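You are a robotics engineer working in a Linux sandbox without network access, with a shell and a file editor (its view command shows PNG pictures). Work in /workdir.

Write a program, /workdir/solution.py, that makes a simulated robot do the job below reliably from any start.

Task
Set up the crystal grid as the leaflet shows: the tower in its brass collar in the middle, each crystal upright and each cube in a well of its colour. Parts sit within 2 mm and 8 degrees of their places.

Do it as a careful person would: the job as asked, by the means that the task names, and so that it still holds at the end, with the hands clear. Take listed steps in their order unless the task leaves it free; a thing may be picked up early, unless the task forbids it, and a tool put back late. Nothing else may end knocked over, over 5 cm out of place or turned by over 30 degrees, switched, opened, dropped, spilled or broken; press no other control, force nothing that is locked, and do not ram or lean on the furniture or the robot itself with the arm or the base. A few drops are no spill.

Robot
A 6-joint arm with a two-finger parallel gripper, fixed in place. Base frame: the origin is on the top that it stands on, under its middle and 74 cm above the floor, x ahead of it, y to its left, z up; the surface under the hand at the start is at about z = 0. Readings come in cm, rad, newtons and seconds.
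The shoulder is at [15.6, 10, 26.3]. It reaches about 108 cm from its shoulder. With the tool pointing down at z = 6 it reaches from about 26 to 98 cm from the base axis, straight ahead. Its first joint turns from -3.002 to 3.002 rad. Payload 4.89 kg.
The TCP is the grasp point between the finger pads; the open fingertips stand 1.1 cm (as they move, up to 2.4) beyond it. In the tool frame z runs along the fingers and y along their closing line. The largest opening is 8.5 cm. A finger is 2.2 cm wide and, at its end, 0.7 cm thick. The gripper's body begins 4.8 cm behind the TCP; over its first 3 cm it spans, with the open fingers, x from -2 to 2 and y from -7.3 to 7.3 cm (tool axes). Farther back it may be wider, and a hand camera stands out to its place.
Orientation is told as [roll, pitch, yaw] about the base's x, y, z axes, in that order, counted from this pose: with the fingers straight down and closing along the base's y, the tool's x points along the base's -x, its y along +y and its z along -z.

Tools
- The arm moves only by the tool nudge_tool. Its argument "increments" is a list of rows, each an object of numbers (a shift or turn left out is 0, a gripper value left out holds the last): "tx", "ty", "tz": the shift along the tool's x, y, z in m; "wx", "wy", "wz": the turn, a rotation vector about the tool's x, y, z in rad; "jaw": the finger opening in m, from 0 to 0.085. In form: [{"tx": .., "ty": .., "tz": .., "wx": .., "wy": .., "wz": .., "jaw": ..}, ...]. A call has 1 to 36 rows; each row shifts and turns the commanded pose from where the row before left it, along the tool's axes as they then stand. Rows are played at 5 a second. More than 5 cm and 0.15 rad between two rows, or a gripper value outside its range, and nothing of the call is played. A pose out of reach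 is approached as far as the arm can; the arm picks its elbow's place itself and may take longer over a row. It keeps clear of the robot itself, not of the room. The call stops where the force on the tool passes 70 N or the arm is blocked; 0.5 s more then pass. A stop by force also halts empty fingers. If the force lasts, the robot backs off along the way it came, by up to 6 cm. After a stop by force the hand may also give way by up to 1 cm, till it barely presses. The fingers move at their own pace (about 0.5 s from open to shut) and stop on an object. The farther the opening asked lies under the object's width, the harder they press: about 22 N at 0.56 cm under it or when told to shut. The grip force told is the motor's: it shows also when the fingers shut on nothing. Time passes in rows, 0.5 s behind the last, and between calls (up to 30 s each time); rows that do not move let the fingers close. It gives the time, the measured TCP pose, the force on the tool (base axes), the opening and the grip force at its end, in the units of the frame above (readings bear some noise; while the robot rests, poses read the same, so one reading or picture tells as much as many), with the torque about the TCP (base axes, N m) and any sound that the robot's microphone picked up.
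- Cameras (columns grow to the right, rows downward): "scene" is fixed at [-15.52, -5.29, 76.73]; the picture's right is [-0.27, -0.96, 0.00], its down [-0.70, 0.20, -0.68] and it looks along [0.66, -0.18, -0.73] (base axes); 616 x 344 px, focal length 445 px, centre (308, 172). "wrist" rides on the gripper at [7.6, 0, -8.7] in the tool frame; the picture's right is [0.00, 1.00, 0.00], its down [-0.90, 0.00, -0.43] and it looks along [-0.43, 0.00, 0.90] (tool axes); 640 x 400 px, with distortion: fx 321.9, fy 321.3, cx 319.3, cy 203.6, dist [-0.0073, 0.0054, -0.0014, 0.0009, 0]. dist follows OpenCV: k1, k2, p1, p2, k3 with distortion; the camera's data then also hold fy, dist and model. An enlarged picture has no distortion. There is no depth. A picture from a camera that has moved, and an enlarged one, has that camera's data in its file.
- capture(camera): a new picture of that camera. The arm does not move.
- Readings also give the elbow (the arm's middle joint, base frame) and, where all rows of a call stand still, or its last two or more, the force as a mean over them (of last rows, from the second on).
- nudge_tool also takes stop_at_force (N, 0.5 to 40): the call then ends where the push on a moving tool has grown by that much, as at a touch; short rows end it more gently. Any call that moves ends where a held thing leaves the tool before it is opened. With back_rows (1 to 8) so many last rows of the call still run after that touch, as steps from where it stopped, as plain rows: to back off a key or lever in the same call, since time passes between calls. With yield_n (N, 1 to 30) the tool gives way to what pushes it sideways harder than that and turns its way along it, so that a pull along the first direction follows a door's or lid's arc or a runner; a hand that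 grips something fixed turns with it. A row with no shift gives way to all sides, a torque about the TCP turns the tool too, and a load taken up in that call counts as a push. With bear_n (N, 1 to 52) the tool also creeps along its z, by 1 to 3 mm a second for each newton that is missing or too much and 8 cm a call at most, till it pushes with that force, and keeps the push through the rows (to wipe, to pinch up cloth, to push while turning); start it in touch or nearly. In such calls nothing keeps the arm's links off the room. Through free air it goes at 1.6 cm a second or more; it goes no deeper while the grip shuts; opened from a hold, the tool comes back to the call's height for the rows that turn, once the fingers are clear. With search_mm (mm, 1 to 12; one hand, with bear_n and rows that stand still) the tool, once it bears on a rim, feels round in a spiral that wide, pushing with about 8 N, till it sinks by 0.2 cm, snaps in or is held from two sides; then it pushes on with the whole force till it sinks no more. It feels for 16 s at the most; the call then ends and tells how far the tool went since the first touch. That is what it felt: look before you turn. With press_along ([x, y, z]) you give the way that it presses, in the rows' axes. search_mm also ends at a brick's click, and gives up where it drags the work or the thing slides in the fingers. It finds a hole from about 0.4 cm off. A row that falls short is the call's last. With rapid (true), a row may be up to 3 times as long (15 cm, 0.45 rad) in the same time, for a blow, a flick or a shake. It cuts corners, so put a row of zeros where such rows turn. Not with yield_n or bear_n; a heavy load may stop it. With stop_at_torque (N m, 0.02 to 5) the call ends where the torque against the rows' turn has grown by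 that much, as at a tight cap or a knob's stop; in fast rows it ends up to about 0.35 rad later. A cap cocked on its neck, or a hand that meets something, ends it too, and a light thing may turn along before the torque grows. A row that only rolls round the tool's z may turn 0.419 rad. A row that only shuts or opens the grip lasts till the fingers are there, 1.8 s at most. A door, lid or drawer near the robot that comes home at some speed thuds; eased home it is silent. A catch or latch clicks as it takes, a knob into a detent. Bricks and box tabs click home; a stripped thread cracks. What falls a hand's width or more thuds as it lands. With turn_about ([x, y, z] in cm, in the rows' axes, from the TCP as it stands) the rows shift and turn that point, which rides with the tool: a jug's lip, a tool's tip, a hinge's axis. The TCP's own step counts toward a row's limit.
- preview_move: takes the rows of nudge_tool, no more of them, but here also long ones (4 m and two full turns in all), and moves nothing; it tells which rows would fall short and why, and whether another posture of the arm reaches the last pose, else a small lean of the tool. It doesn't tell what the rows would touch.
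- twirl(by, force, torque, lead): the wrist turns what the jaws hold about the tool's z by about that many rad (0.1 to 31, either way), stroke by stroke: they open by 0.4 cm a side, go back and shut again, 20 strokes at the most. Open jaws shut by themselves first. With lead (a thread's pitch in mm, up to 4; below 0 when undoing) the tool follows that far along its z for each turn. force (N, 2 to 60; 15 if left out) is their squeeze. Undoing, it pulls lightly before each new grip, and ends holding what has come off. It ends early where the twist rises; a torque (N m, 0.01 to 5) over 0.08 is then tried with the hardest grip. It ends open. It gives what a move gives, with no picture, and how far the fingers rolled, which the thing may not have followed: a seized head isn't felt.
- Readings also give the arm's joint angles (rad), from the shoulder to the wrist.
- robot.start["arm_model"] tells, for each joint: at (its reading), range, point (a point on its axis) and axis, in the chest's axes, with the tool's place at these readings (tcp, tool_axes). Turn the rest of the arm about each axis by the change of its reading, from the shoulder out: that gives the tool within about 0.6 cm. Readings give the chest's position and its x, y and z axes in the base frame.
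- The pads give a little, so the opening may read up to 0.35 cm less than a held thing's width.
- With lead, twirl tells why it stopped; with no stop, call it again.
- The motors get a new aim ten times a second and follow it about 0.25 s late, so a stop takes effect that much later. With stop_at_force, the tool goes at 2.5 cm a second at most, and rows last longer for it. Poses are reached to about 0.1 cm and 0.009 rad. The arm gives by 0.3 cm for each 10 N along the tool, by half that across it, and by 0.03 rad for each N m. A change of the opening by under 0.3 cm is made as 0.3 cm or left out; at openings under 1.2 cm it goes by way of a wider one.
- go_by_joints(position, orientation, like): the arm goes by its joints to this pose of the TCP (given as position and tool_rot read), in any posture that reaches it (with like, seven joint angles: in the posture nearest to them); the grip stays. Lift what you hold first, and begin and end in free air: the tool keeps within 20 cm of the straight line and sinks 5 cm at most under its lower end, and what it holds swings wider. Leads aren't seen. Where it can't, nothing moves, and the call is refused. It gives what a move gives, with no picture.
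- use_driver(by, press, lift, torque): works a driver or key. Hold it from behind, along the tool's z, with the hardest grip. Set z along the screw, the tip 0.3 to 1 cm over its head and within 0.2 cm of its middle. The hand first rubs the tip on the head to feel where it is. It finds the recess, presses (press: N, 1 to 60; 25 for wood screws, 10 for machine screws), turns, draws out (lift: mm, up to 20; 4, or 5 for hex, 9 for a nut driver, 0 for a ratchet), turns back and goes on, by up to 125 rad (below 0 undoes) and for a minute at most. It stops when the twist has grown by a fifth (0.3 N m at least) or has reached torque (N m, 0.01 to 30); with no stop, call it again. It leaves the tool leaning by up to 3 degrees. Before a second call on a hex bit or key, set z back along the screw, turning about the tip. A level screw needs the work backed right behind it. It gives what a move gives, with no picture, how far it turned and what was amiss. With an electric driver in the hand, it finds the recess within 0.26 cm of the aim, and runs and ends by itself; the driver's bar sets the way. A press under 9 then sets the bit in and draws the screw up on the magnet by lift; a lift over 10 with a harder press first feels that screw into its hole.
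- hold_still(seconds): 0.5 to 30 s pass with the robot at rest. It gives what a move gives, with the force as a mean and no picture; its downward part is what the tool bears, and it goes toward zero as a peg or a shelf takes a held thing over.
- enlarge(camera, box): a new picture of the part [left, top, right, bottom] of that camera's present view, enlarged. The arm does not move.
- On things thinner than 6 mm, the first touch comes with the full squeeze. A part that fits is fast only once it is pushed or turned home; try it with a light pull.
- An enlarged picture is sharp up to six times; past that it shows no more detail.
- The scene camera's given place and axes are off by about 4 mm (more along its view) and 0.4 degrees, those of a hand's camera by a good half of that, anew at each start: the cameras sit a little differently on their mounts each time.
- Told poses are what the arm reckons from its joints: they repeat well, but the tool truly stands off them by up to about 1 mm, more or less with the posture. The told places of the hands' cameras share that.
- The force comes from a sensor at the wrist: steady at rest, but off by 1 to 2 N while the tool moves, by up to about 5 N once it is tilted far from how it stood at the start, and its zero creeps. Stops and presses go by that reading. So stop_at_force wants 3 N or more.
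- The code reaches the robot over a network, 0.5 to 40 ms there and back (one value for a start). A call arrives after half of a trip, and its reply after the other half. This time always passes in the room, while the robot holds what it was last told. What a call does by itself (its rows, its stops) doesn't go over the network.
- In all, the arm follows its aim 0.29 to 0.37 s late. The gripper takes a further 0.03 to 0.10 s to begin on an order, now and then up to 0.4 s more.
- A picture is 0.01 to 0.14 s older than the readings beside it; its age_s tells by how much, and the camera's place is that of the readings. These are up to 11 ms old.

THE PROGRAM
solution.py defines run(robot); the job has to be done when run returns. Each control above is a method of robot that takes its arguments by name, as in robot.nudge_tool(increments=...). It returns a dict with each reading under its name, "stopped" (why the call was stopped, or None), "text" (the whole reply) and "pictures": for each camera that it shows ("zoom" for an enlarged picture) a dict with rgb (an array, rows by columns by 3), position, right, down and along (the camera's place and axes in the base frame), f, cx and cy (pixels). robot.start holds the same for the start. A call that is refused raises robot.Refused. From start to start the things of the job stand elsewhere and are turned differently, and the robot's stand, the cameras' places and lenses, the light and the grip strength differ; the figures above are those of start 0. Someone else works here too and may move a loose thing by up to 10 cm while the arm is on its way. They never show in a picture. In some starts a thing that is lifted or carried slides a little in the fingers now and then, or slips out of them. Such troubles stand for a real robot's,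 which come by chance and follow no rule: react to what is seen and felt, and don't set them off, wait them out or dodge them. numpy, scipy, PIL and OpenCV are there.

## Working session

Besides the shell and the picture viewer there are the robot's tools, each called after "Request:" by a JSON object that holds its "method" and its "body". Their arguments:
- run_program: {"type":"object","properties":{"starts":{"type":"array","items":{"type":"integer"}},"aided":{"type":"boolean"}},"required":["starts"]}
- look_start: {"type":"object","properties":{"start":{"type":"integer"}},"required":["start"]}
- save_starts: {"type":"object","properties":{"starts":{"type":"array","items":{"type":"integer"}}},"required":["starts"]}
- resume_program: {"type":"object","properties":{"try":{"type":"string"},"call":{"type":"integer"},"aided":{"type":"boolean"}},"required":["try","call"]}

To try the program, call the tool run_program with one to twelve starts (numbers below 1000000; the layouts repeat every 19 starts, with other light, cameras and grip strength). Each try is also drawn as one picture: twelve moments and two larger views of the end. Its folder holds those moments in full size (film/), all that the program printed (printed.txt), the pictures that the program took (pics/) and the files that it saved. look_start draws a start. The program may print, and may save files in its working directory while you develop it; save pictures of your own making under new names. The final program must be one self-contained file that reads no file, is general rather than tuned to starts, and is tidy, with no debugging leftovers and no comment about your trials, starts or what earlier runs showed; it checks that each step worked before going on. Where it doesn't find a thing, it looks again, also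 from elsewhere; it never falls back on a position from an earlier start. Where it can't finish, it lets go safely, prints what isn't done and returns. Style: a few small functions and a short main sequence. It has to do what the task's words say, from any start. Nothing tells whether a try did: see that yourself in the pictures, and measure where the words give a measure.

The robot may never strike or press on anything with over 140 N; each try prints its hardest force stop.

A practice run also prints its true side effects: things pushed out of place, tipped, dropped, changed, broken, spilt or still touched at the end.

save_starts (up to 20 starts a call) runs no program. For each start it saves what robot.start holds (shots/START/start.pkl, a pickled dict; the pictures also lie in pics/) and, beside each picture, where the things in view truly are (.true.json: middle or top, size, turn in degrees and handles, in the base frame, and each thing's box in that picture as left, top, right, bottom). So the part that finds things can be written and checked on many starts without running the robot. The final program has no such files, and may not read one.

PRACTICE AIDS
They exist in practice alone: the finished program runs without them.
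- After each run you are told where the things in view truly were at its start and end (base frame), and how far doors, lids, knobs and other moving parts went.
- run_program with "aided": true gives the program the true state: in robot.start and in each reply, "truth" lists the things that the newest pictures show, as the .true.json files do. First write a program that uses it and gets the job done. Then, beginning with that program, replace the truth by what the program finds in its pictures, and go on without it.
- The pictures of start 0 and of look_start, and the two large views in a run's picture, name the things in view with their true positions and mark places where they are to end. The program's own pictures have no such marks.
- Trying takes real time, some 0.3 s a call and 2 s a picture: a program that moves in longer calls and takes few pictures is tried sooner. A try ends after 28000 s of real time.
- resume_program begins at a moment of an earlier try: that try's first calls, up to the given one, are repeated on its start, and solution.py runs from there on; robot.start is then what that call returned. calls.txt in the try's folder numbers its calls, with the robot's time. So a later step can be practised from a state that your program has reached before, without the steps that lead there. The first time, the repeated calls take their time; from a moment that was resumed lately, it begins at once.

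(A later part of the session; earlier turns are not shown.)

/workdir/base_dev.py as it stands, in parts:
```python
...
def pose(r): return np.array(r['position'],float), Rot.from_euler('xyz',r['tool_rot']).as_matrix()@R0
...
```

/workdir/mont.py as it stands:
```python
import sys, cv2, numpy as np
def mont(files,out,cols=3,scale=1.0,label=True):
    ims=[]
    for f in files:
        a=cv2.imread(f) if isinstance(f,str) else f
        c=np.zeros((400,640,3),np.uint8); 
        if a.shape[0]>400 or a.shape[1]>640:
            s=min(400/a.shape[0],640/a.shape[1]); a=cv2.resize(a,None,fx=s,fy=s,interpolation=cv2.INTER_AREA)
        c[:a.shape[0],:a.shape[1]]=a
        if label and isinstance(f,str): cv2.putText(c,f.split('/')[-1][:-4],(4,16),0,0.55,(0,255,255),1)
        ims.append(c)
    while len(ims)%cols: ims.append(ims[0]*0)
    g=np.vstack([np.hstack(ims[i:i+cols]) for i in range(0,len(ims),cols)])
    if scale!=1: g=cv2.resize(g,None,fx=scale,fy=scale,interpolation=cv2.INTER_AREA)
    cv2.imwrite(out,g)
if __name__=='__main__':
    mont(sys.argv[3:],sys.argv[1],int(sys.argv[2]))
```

```bash
cd /workdir; cat view/truth.txt | head -120; ls view runs
```

```text
== 0 14 [('plate', [48.5, -34.0, 1.8], 180.0), ('board', [48.5, -34.0, 0.5], 180.0)]
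   base in board frame [ 48.5 -34. ]
   brass collar           [24.9, -38.3, 1.7] r=46 loc [23.6  4.3] yaw -12.0 tilt 0 [0.9, 2.5]  
   white quartz tower     [73.5, -30.7, 5.1] r=80 loc [-25.   -3.3] yaw -58.0 tilt 0 [0.9, 9.3]  
   purple crystal point   [30.0, -29.3, 3.4] r=42 loc [18.5 -4.7] yaw 45.0 tilt 0 [0.9, 5.8]  
   pink crystal point     [17.4, -29.0, 3.4] r=34 loc [31.1 -5. ] yaw 130.0 tilt 0 [0.9, 5.8]  
   purple crystal point   [81.9, -29.8, 3.4] r=87 loc [-33.4  -4.2] yaw 14.0 tilt 0 [0.9, 5.8]  
   pink crystal point     [64.4, -36.1, 3.4] r=74 loc [-15.9   2.1] yaw 137.0 tilt 0 [0.9, 5.8]  
   purple crystal point   [72.8, -37.0, 3.4] r=82 loc [-24.3   3. ] yaw 82.0 tilt 0 [0.9, 5.8]  
   pink crystal point     [13.5, -36.1, 3.4] r=39 loc [35.   2.1] yaw 145.0 tilt 0 [0.9, 5.8]  
   red stone cube         [22.1, -29.2, 2.0] r=37 loc [26.4 -4.8] yaw 159.0 tilt 0 [0.9, 3.1]  
   orange stone cube      [74.1, -20.1, 1.7] r=77 loc [-25.6 -13.9] yaw -135.0 tilt 30 [-0.1, 3.4] *** 
   yellow stone cube      [81.1, -24.3, 2.0] r=85 loc [-32.6  -9.7] yaw 51.0 tilt 0 [0.9, 3.1]  
   green stone cube       [83.5, -35.4, 2.0] r=91 loc [-35.    1.4] yaw -40.0 tilt 0 [0.9, 3.1]  
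   teal stone cube        [31.7, -21.2, 2.0] r=38 loc [ 16.8 -12.8] yaw 73.0 tilt 0 [0.9, 3.1]  
   blue stone cube        [25.0, -24.2, 2.0] r=35 loc [23.5 -9.8] yaw -145.0 tilt 0 [0.9, 3.1]  
== 1 14 [('leaflet', [48.5, -58.0, 13.3], -180.0)]
   base in board frame [ 48.5 -34. ]
   brass collar           [19.5, -37.0, 1.7] r=42 loc [29.  3.] yaw -180.0 tilt 0 [0.9, 2.5]  
   white quartz tower     [77.5, -37.0, 5.1] r=86 loc [-29.   3.] yaw -180.0 tilt 0 [0.9, 9.3]  
   purple crystal point   [33.1, -36.8, 3.4] r=49 loc [15.4  2.8] yaw 123.0 tilt 0 [0.9, 5.8]  
   pink crystal point     [23.0, -30.5, 3.4] r=38 loc [25.5 -3.5] yaw -163.0 tilt 0 [0.9, 5.8]  
   purple crystal point   [85.7, -32.9, 2.5] r=92 loc [-37.2  -1.1] yaw -170.0 tilt 0 [0.0, 4.9]  
   pink crystal point     [64.6, -38.2, 3.4] r=75 loc [-16.1   4.2] yaw 69.0 tilt 0 [0.9, 5.8]  
   purple crystal point   [64.6, -24.7, 3.4] r=69 loc [-16.1  -9.3] yaw 38.0 tilt 0 [0.9, 5.8]  
   pink crystal point     [8.9, -37.5, 1.0] r=39 loc [39.6  3.5] yaw -82.0 tilt 90 [-0.5, 2.5] *** 
   red stone cube         [15.7, -26.3, 2.0] r=31 loc [32.8 -7.7] yaw 84.0 tilt 0 [0.9, 3.1]  
   orange stone cube      [85.8, -23.9, 1.1] r=89 loc [-37.3 -10.1] yaw -83.0 tilt 0 [0.0, 2.2]  
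   yellow stone cube      [72.0, -37.9, 2.0] r=81 loc [-23.5   3.9] yaw -179.0 tilt 0 [0.9, 3.1]  
   green stone cube       [79.0, -24.2, 2.0] r=83 loc [-30.5  -9.8] yaw -167.0 tilt 0 [0.9, 3.1]  
   teal stone cube        [29.9, -21.5, 2.0] r=37 loc [ 18.6 -12.5] yaw 21.0 tilt 0 [0.9, 3.1]  
   blue stone cube        [24.7, -37.7, 2.0] r=45 loc [23.8  3.7] yaw 67.0 tilt 0 [0.9, 3.1]  
== 2 14 [('plate', [48.5, -34.0, 1.8], -180.0), ('leaflet', [48.5, -58.0, 13.3], -180.0)]
   base in board frame [ 48.5 -34. ]
   brass collar           [19.5, -37.0, 1.7] r=42 loc [29.  3.] yaw -180.0 tilt 0 [0.9, 2.5]  
   white quartz tower     [89.9, -33.9, 1.6] r=96 loc [-41.4  -0.1] yaw 94.0 tilt 90 [-0.8, 4.0] *** 
   purple crystal point   [31.1, -37.8, 3.4] r=49 loc [17.4  3.8] yaw -86.0 tilt 0 [0.9, 5.8]  
   pink crystal point     [26.0, -36.2, 3.4] r=45 loc [22.5  2.2] yaw 106.0 tilt 0 [0.9, 5.8]  
   purple crystal point   [74.3, -34.0, 3.4] r=82 loc [-25.8   0. ] yaw -177.0 tilt 0 [0.9, 5.8]  
   pink crystal point     [65.5, -32.3, 3.4] r=73 loc [-17.   -1.7] yaw 124.0 tilt 0 [0.9, 5.8]  
   purple crystal point   [82.8, -21.1, 3.4] r=85 loc [-34.3 -12.9] yaw 38.0 tilt 0 [0.9, 5.8]  
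   pink crystal point     [25.4, -25.1, 3.4] r=36 loc [23.1 -8.9] yaw -155.0 tilt 0 [0.9, 5.8]  
   red stone cube         [10.7, -29.8, 1.1] r=32 loc [37.8 -4.2] yaw 100.0 tilt 90 [0.0, 2.2] *** 
   orange stone cube      [75.8, -26.0, 2.0] r=80 loc [-27.3  -8. ] yaw -113.0 tilt 0 [0.9, 3.1]  
   yellow stone cube      [74.9, -21.7, 2.0] r=78 loc [-26.4 -12.3] yaw 140.0 tilt 0 [0.9, 3.1]  
   green stone cube       [83.4, -25.4, 2.0] r=87 loc [-34.9  -8.6] yaw -172.0 tilt 0 [0.9, 3.1]  
   teal stone cube        [32.0, -24.6, 2.0] r=40 loc [16.5 -9.4] yaw -156.0 tilt 0 [0.9, 3.1]  
   blue stone cube        [19.2, -25.8, 2.0] r=32 loc [29.3 -8.2] yaw 61.0 tilt 0 [0.9, 3.1]  
== 3 13 []
   base in board frame [0. 0.]
   brass collar           [12.0, -41.9, 1.7] r=44 loc [ 12.  -41.9] yaw -1.0 tilt 0 [0.9, 2.5]  
   white quartz tower     [69.6, -36.5, 5.1] r=79 loc [ 69.6 -36.5] yaw -148.0 tilt 0 [0.9, 9.3]  
   pink crystal point     [18.3, -43.3, 3.4] r=47 loc [ 18.3 -43.3] yaw 67.0 tilt 0 [0.9, 5.8]  
   purple crystal point   [80.7, -37.2, 2.5] r=89 loc [ 80.7 -37.2] yaw -156.0 tilt 0 [0.0, 4.9]  
   pink crystal point     [63.5, -40.3, 3.4] r=75 loc [ 63.5 -40.3] yaw 30.0 tilt 0 [0.9, 5.8]  
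   purple crystal point   [76.0, -34.4, 3.4] r=83 loc [ 76.  -34.4] yaw -163.0 tilt 0 [0.9, 5.8]  
   pink crystal point     [6.3, -35.6, 2.5] r=36 loc [  6.3 -35.6] yaw -4.0 tilt 0 [0.0, 4.9]  
   red stone cube         [15.2, -27.3, 2.0] r=31 loc [ 15.2 -27.3] yaw -124.0 tilt 0 [0.9, 3.1]  
   orange stone cube      [59.3, -28.2, 2.0] r=66 loc [ 59.3 -28.2] yaw 114.0 tilt 0 [0.9, 3.1]  
   yellow stone cube      [70.4, -30.4, 2.0] r=77 loc [ 70.4 -30.4] yaw -68.0 tilt 0 [0.9, 3.1]  
   green stone cube       [78.1, -29.1, 2.0] r=83 loc [ 78.1 -29.1] yaw -49.0 tilt 0 [0.9, 3.1]  
   teal stone cube        [24.4, -28.1, 2.0] r=37 loc [ 24.4 -28.1] yaw 10.0 tilt 0 [0.9, 3.1]  
   blue stone cube        [20.0, -29.2, 2.0] r=35 loc [ 20.  -29.2] yaw -145.0 tilt 0 [0.9, 3.1]  
== 4 14 [('plate', [58.3, 10.3, 1.8], -135.0), ('board', [58.3, 10.3, 0.5], -135.0)]
   base in board frame [ 48.5 -33.9]
   brass collar           [34.7, -18.9, 1.4] r=40 loc [37.3  4. ] yaw -137.0 tilt 14 [0.0, 2.8] *** 
   white quartz tower     [86.1, 32.5, 5.1] r=92 loc [-35.4   4. ] yaw 24.0 tilt 0 [0.9, 9.3]  
   purple crystal point   [48.0, -8.3, 3.4] r=49 loc [20.4  5.9] yaw 153.0 tilt 0 [0.9, 5.8]  
   pink crystal point     [40.5, -13.1, 3.4] r=43 loc [29.1  4. ] yaw -33.0 tilt 0 [0.9, 5.8]  
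   purple crystal point   [74.5, 42.9, 3.4] r=86 loc [-34.5 -11.6] yaw 21.0 tilt 0 [0.9, 5.8]  
   pink crystal point     [72.1, 23.3, 3.4] r=76 loc [-19.    0.6] yaw 125.0 tilt 0 [0.9, 5.8]  
   purple crystal point   [63.4, 33.5, 3.4] r=72 loc [-20.  -12.8] yaw -136.0 tilt 0 [0.9, 5.8]  
   pink crystal point     [42.6, -9.2, 3.4] r=44 loc [24.9  2.7] yaw -100.0 tilt 0 [0.9, 5.8]  
   red stone cube         [34.8, -8.8, 2.0] r=36 loc [30.1 -3.1] yaw -2.0 tilt 0 [0.9, 3.1]  
   orange stone cube      [77.3, 26.4, 2.0] r=82 loc [-24.8   2.1] yaw -121.0 tilt 0 [0.9, 3.1]  
   yellow stone cube      [75.0, 32.5, 2.0] r=82 loc [-27.5  -3.9] yaw -122.0 tilt 0 [0.9, 3.1]  
   green stone cube       [62.6, 29.3, 2.0] r=69 loc [-16.5 -10.4] yaw -51.0 tilt 0 [0.9, 3.1]  
   teal stone cube        [40.0, 5.2, 2.0] r=40 loc [16.5 -9.3] yaw -111.0 tilt 0 [0.9, 3.1]  
   blue stone cube        [34.8, 0.6, 2.0] r=35 loc [23.5 -9.8] yaw -100.0 tilt 0 [0.9, 3.1]  
== 5 11 [('plate', [48.5, -34.0, 1.8], -180.0), ('board', [48.5, -34.0, 0.5], -180.0)]
   base in board frame [ 48.5 -34. ]
   brass collar           [19.5, -37.0, 1.7] r=42 loc [29.  3.] yaw -180.0 tilt 0 [0.9, 2.5]  
   white quartz tower     [73.1, -37.3, 5.1] r=82 loc [-24.6   3.3] yaw 154.0 tilt 0 [0.9, 9.3]  
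   purple crystal point   [31.4, -35.3, 3.4] r=47 loc [17.1  1.3] yaw -15.0 tilt 0 [0.9, 5.8]  
   purple crystal point   [81.5, -17.9, 1.0] r=83 loc [-33.  -16.1] yaw 0.0 tilt 90 [-0.5, 2.5] *** 
   pink crystal point     [65.0, -34.8, 3.4] r=74 loc [-16.5   0.8] yaw 179.0 tilt 0 [0.9, 5.8]  
   purple crystal point   [72.5, -29.0, 3.4] r=78 loc [-24.  -5.] yaw 123.0 tilt 0 [0.9, 5.8]  
   pink crystal point     [9.5, -30.5, 1.0] r=32 loc [39.  -3.5] yaw 113.0 tilt 90 [0.0, 2.0] *** 
   red stone cube         [25.9, -37.4, 2.0] r=45 loc [22.6  3.4] yaw -142.0 tilt 0 [0.9, 3.1]  
   orange stone cube      [64.6, -21.7, 2.0] r=68 loc [-16.1 -12.3] yaw -164.0 tilt 0 [0.9, 3.1]  
   yellow stone cube      [78.3, -37.6, 2.0] r=87 loc [-29.8   3.6] yaw -111.0 tilt 0 [0.9, 3.1]  
   green stone cube       [82.8, -35.4, 2.0] r=90 loc [-34.3   1.4] yaw 39.0 tilt 0 [0.9, 3.1]  
== 6 13 []
   base in board frame [0. 0.]
   brass collar           [42.0, -25.5, 1.7] r=49 loc [ 42.  -25.5] yaw -90.0 tilt 0 [0.9, 2.5]  
   white quartz tower     [32.2, 30.1, 5.1] r=44 loc [32.2 30.1] yaw 60.0 tilt 0 [0.9, 9.3]  
   purple crystal point   [42.2, -14.2, 3.4] r=45 loc [ 42.2 -14.2] yaw -4.0 tilt 0 [0.9, 5.8]  
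   pink crystal point     [39.9, -20.3, 3.4] r=45 loc [ 39.9 -20.3] yaw -62.0 tilt 0 [0.9, 5.8]  
   purple crystal point   [38.3, 32.8, 3.4] r=50 loc [38.3 32.8] yaw -34.0 tilt 0 [0.9, 5.8]  
   pink crystal point     [39.1, 20.3, 3.4] r=44 loc [39.1 20.3] yaw 138.0 tilt 0 [0.9, 5.8]  
   purple crystal point   [40.3, 26.7, 3.4] r=48 loc [40.3 26.7] yaw 106.0 tilt 0 [0.9, 5.8]  
   pink crystal point     [40.3, -30.5, 3.4] r=51 loc [ 40.3 -30.5] yaw 9.0 tilt 0 [0.9, 5.8]  
   red stone cube         [35.4, -22.7, 2.0] r=42 loc [ 35.4 -22.7] yaw -170.0 tilt 0 [0.9, 3.1]  
   yellow stone cube      [35.9, 42.3, 1.1] r=55 loc [35.9 42.3] yaw -22.0 tilt 90 [0.0, 2.2] *** 
   green stone cube       [41.9, 38.0, 2.0] r=57 loc [41.9 38. ] yaw 88.0 tilt 0 [0.9, 3.1]  
   teal stone cube        [30.8, -20.4, 2.0] r=37 loc [ 30.8 -20.4] yaw -53.0 tilt 0 [0.9, 3.1]  
   blue stone cube        [23.7, -24.4, 1.1] r=34 loc [ 23.7 -24.4] yaw -59.0 tilt 90 [0.0, 2.2] *** 
== 7 14 [('leaflet', [48.5, -58.0, 13.3], 180.0)]
   base in board frame [ 48.5 -34. ]
   brass collar           [30.7, -24.4, 1.7] r=39 loc [17.8 -9.6] yaw 6.0 tilt 0 [0.9, 2.5]  
   white quartz tower     [78.0, -33.9, 5.1] r=85 loc [-29.5  -0.1] yaw -7.0 tilt 0 [0.9, 9.3]  
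   purple crystal point   [32.1, -31.5, 3.4] r=45 loc [16.4 -2.5] yaw -135.0 tilt 0 [0.9, 5.8]  
   pink crystal point     [25.1, -31.6, 3.4] r=40 loc [23.4 -2.4] yaw -122.0 tilt 0 [0.9, 5.8]  
   purple crystal point   [72.3, -36.9, 3.4] r=81 loc [-23.8   2.9] yaw -66.0 tilt 0 [0.9, 5.8]  
   pink crystal point     [65.6, -29.4, 3.4] r=72 loc [-17.1  -4.6] yaw -9.0 tilt 0 [0.9, 5.8]  
   purple crystal point   [85.7, -32.6, 2.5] r=92 loc [-37.2  -1.4] yaw 79.0 tilt 0 [0.0, 4.9]  
   pink crystal point     [19.1, -25.6, 3.4] r=32 loc [29.4 -8.4] yaw 30.0 tilt 0 [0.9, 5.8]  
   red stone cube         [17.0, -34.4, 2.0] r=38 loc [31.5  0.4] yaw -75.0 tilt 0 [0.9, 3.1]  
   orange stone cube      [68.3, -21.9, 2.0] r=72 loc [-19.8 -12.1] yaw 83.0 tilt 0 [0.9, 3.1]  
   yellow stone cube      [74.8, -25.6, 2.0] r=79 loc [-26.3  -8.4] yaw -118.0 tilt 0 [0.9, 3.1]  
runs:
002_start0
003_start13
004_start11
005_start11
005_start2
005_start6
006_start0
006_start1
006_start10
006_start12
006_start14
006_start17
006_start18
006_start4
006_start5
006_start8

view:
m1.png
m2.png
m3.png
scene_a.png
scene_b.png
truth.txt
wrist_a.png
wrist_b.png
```

View /workdir/start0/pics/000_scene.png

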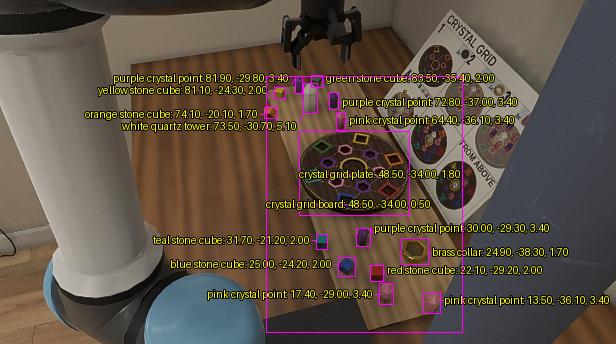

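```bash
cd /workdir; mkdir -p view; cat > v1.py <<'E'
import pickle,cv2,numpy as np
from mont import mont
ims=[]
for s in range(0,19):
    st=pickle.load(open(f'shots/{s}/start.pkl','rb'))
    ims.append(np.ascontiguousarray(st['pictures']['scene']['rgb'][...,::-1]))
mont(ims[:12],'view/a.png',3,0.8)
L=pickle.load(open('runs/006_start5/log.pkl','rb'))
ims=[np.ascontiguousarray(e['pic']['rgb'][...,::-1]) for e in L if e['tag'] in('plate','survey','hover')]
mont(ims[:9],'view/b.png',3,0.9)
print({k:(v if k!='rgb' else v.shape) for k,v in L[2]['pic'].items()})
print({k:(v if k!='rgb' else v.shape) for k,v in L[1]['pic'].items()})
print({k:(v if k!='rgb' else v.shape) for k,v in L[0]['pic'].items()})
E
python3 v1.py
```

```text
{'position': array([ 54.56, -29.65,  30.49]), 'right': array([ 5.796e-01, -8.149e-01,  6.000e-04]), 'down': array([-0.7364, -0.5234,  0.4286]), 'along': array([-0.3489, -0.2489, -0.9036]), 'f': 462.8, 'cx': 319.5, 'cy': 293.1, 'age_s': 0.041, 'rgb': (397, 640, 3)}
{'position': array([42.96, -9.07, 43.04]), 'right': array([-7.e-04,  1.e+00, -1.e-04]), 'down': array([9.026e-01, 6.000e-04, 4.305e-01]), 'along': array([ 4.305e-01,  2.000e-04, -9.026e-01]), 'f': 321.9, 'cx': 319.3, 'cy': 203.6, 'fy': 321.3, 'dist': array([-0.0073,  0.0054, -0.0014,  0.0009,  0.    ]), 'model': 'radial', 'age_s': 0.036, 'rgb': (400, 640, 3)}
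{'position': array([ 73.34,  -2.65, 101.45]), 'right': array([-0.778 ,  0.6282,  0.    ]), 'down': array([ 0.5884,  0.7287, -0.3504]), 'along': array([-0.2201, -0.2727, -0.9366]), 'f': 381.2, 'cx': 308.0, 'cy': 172.0, 'age_s': 0.115, 'rgb': (344, 616, 3)}
```

View /workdir/view/a.png

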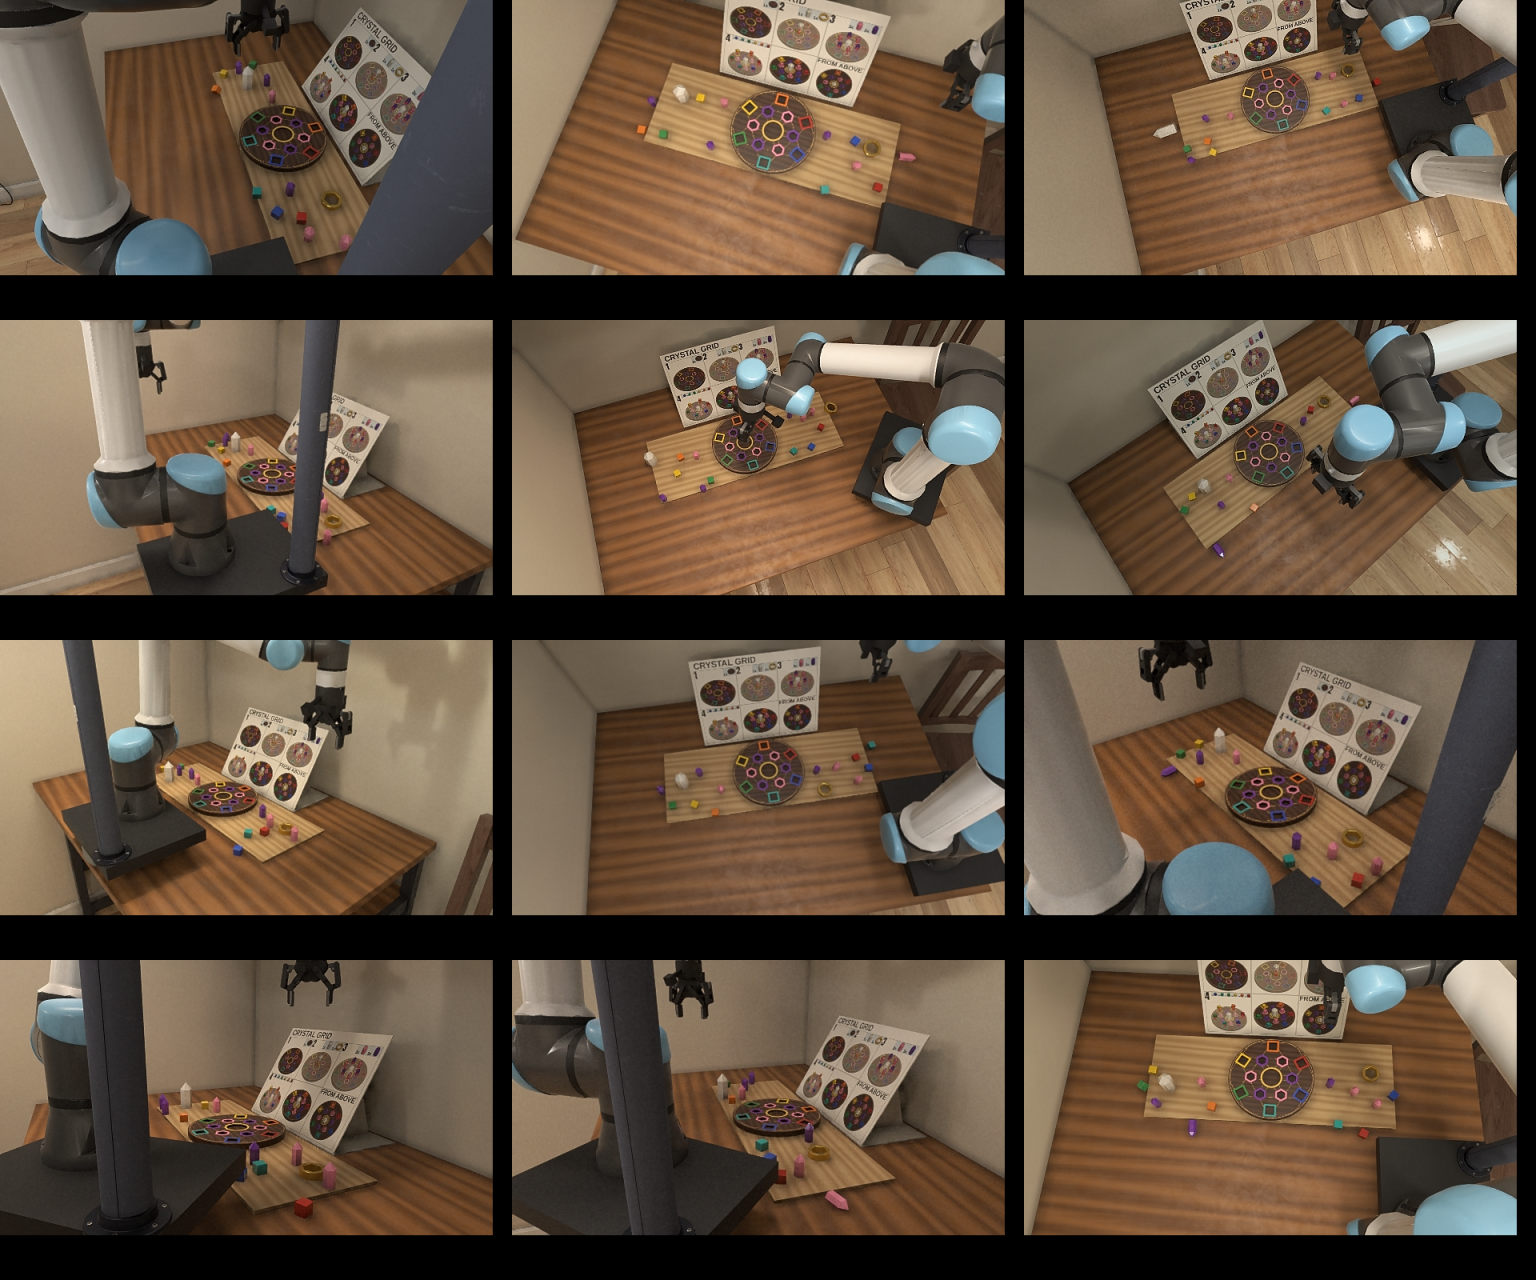

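View /workdir/view/b.png

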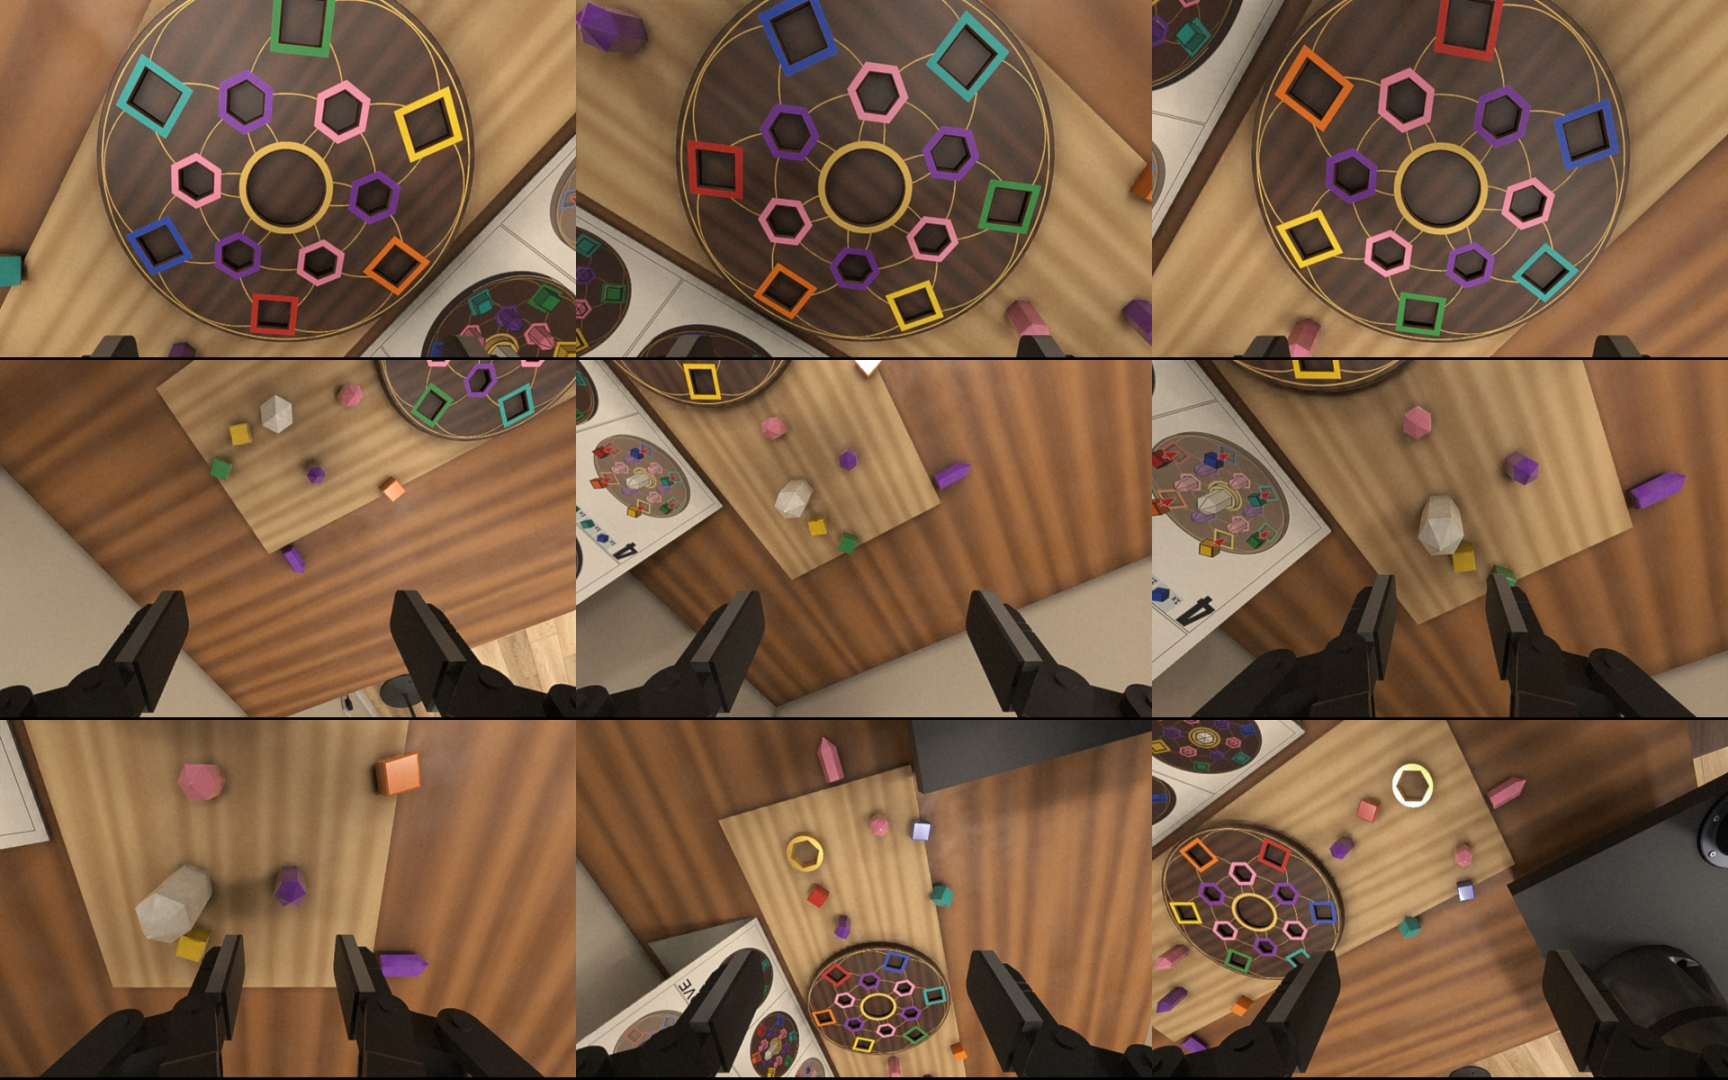

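```bash
cd /workdir; cat > v2.py <<'E'
import pickle,cv2,numpy as np,glob
from mont import mont
L=pickle.load(open('runs/006_start5/log.pkl','rb'))
ims=[np.ascontiguousarray(e['pic']['rgb'][...,::-1]) for e in L if e['tag'] in('near',)]
ims=[i[:,120:520] for i in ims]
while len(ims)%5: ims.append(ims[0]*0)
g=np.vstack([np.hstack(ims[i:i+5]) for i in range(0,len(ims),5)])
cv2.imwrite('view/a.png',cv2.resize(g,None,fx=0.85,fy=0.85,interpolation=cv2.INTER_AREA))
print([ (e['target'],e['pic']['f']) for e in L if e['tag']=='near'][:3])
L=pickle.load(open('runs/003_start13/log.pkl','rb'))
print([e['tag'] for e in L])
E
python3 v2.py
```

```text
[({'name': 'white quartz tower', 'centre': [73.1, -37.3, 5.1], 'size': [3.2, 3.7, 8.4], 'yaw': 154.0, 'tilt': 0, 'foot_top_z': [0.9, 9.3]}, 987.3), ({'name': 'purple crystal point', 'centre': [81.5, -17.9, 1.0], 'size': [2.0, 2.3, 4.9], 'yaw': 0.0, 'tilt': 90, 'foot_top_z': [-0.5, 2.5]}, 1248.7), ({'name': 'pink crystal point', 'centre': [65.0, -34.8, 3.4], 'size': [2.0, 2.3, 4.9], 'yaw': 179.0, 'tilt': 0, 'foot_top_z': [0.9, 5.8]}, 1248.7)]
['grip', 'grip', 'grip', 'grip', 'stand', 'plate', 'well top', 'well obl', 'well top', 'well obl', 'well top', 'well obl', 'collar', 'collar', 'tower', 'tower', 'pink', 'pink', 'red', 'red']
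```

View /workdir/view/a.png

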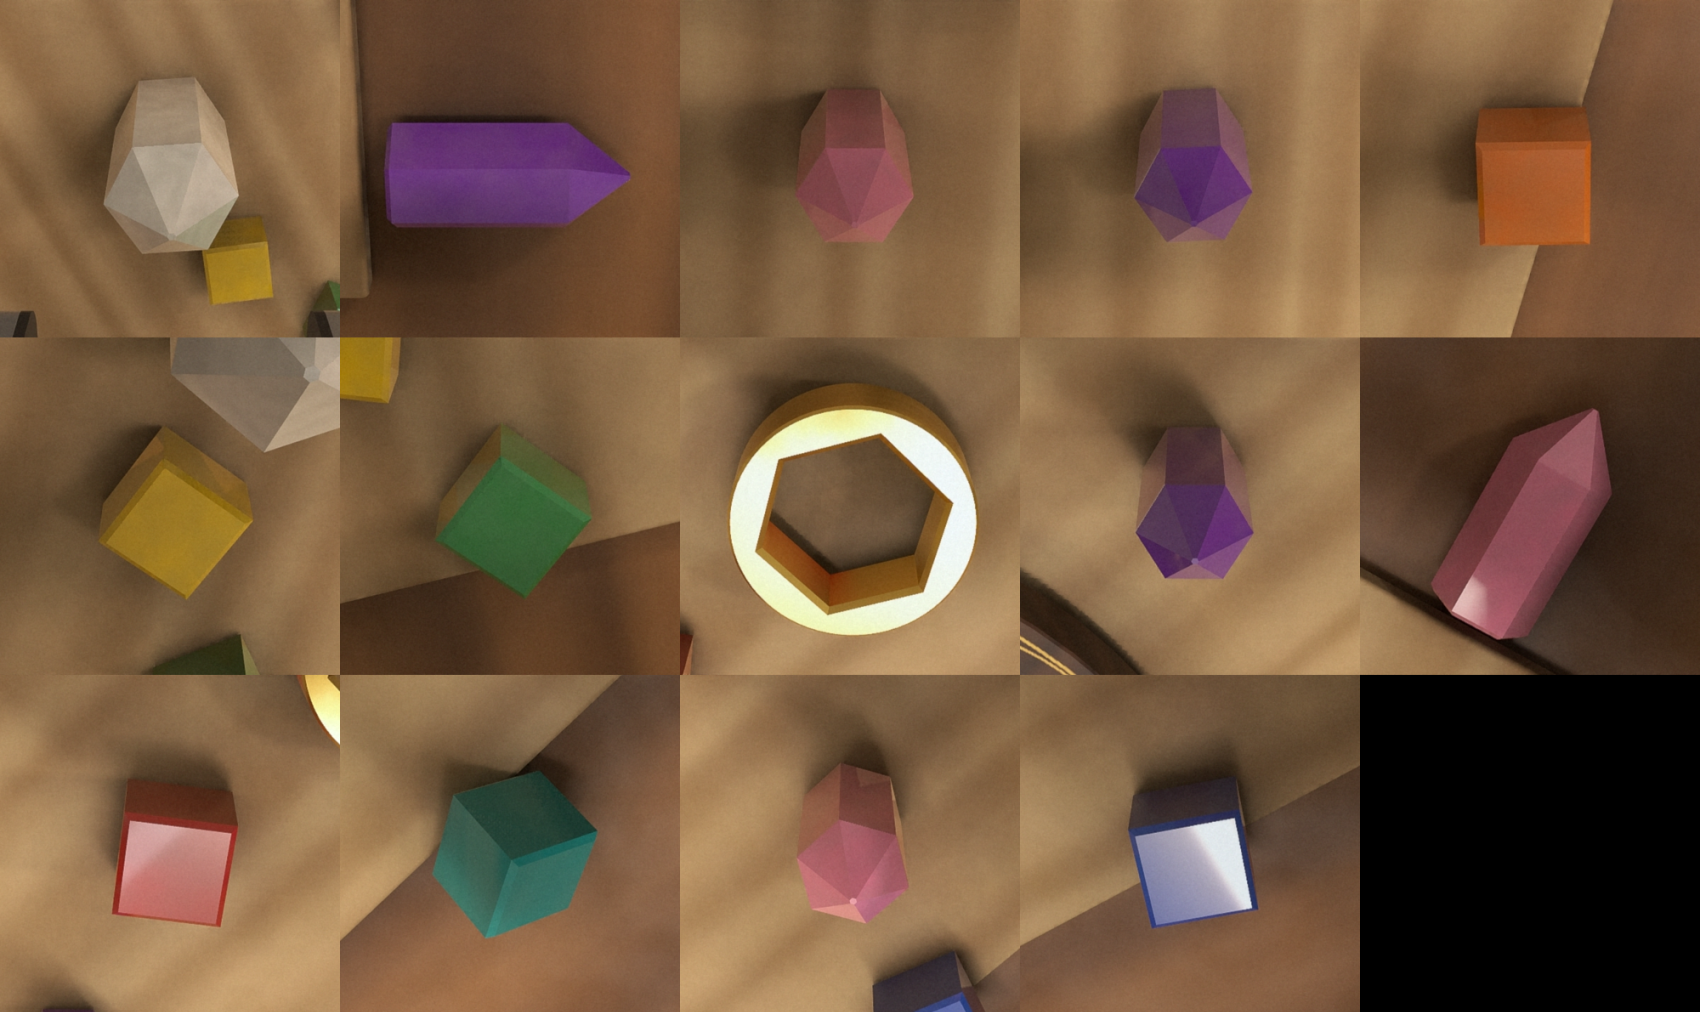

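```bash
cd /workdir; mkdir -p src; cat > src/10_kit.py <<'E'
"""Sets up the crystal grid: collar and tower, then the crystals, then the cubes.

Lengths are in cm. A pose is a pair (position, rotation matrix).
"""
import itertools

import cv2
import numpy as np
from scipy.optimize import least_squares
from scipy.spatial.transform import Rotation

X, Y, Z = np.eye(3)
DEG = np.pi / 180


def turn(vector):
    return Rotation.from_rotvec(vector).as_matrix()


def angle_between(a, b):
    return Rotation.from_matrix(a.T @ b).magnitude()


def unit(v):
    return v / (np.linalg.norm(v, axis=-1, keepdims=True) + 1e-9)


def heading(angle):
    return np.array([np.cos(angle), np.sin(angle), 0.0])


def compose(a, b):
    return a[0] + a[1] @ b[0], a[1] @ b[1]


def inverse(pose):
    return -pose[1].T @ pose[0], pose[1].T


def to_world(pose, points):
    return pose[0] + points @ pose[1].T


def to_local(pose, points):
    return (points - pose[0]) @ pose[1]


# ---------------------------------------------------------------- the kit

def polygon(sides, apothem, z):
    """Corners of a regular polygon that has a flat facing +x."""
    angles = (np.arange(sides) - 0.5) * 2 * np.pi / sides
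    return np.array([heading(a) * apothem / np.cos(np.pi / sides) + z * Z for a in angles])


def prism_edges(sides, profile, rounded=False):
    """Edges (start, end, face normal, face normal, is sharp) of a profile [(apothem, z), ...] swept round z."""
    rings = [polygon(sides, *level) for level in profile]
    slopes = [(0, -1)] + [(b[1] - a[1], a[0] - b[0]) for a, b in zip(profile, profile[1:])] + [(0, 1)]
    normal = [[unit(heading(k * 2 * np.pi / sides) * out + Z * up) for k in range(sides)] for out, up in slopes]
    edges = []
    for i, k in itertools.product(range(len(rings)), range(sides)):
        edges.append((rings[i][k], rings[i][(k + 1) % sides], normal[i][k], normal[i + 1][k], True))
        if i:
            edges.append((rings[i - 1][k], rings[i][k], normal[i][k], normal[i][k - 1], not rounded))
    return edges


class Outline:
    """Points spread along a thing's edges, to be matched with a picture."""

    def __init__(self, edges, spacing):
        rows = []
        for a, b, left, right, sharp in edges:
            length = np.linalg.norm(b - a)
            count = round(length / spacing + 0.2)
            rows += [(a + (b - a) * (i + 0.5) / count, unit(b - a), left, right, sharp, length / count)
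                     for i in range(count)]
        self.points, self.along, self.left, self.right, self.sharp, self.length = map(np.array, zip(*rows))
E
cat > t_dims.py <<'E'
import pickle,cv2,numpy as np
L=pickle.load(open('runs/003_start13/log.pkl','rb'))
from mont import mont
ims=[np.ascontiguousarray(e['pic']['rgb'][...,::-1]) for e in L if e['tag'] in('collar','tower','pink','red','well obl')]
mont(ims,'view/a.png',3,0.95)
E
python3 t_dims.py
```

```text
(no output)
```

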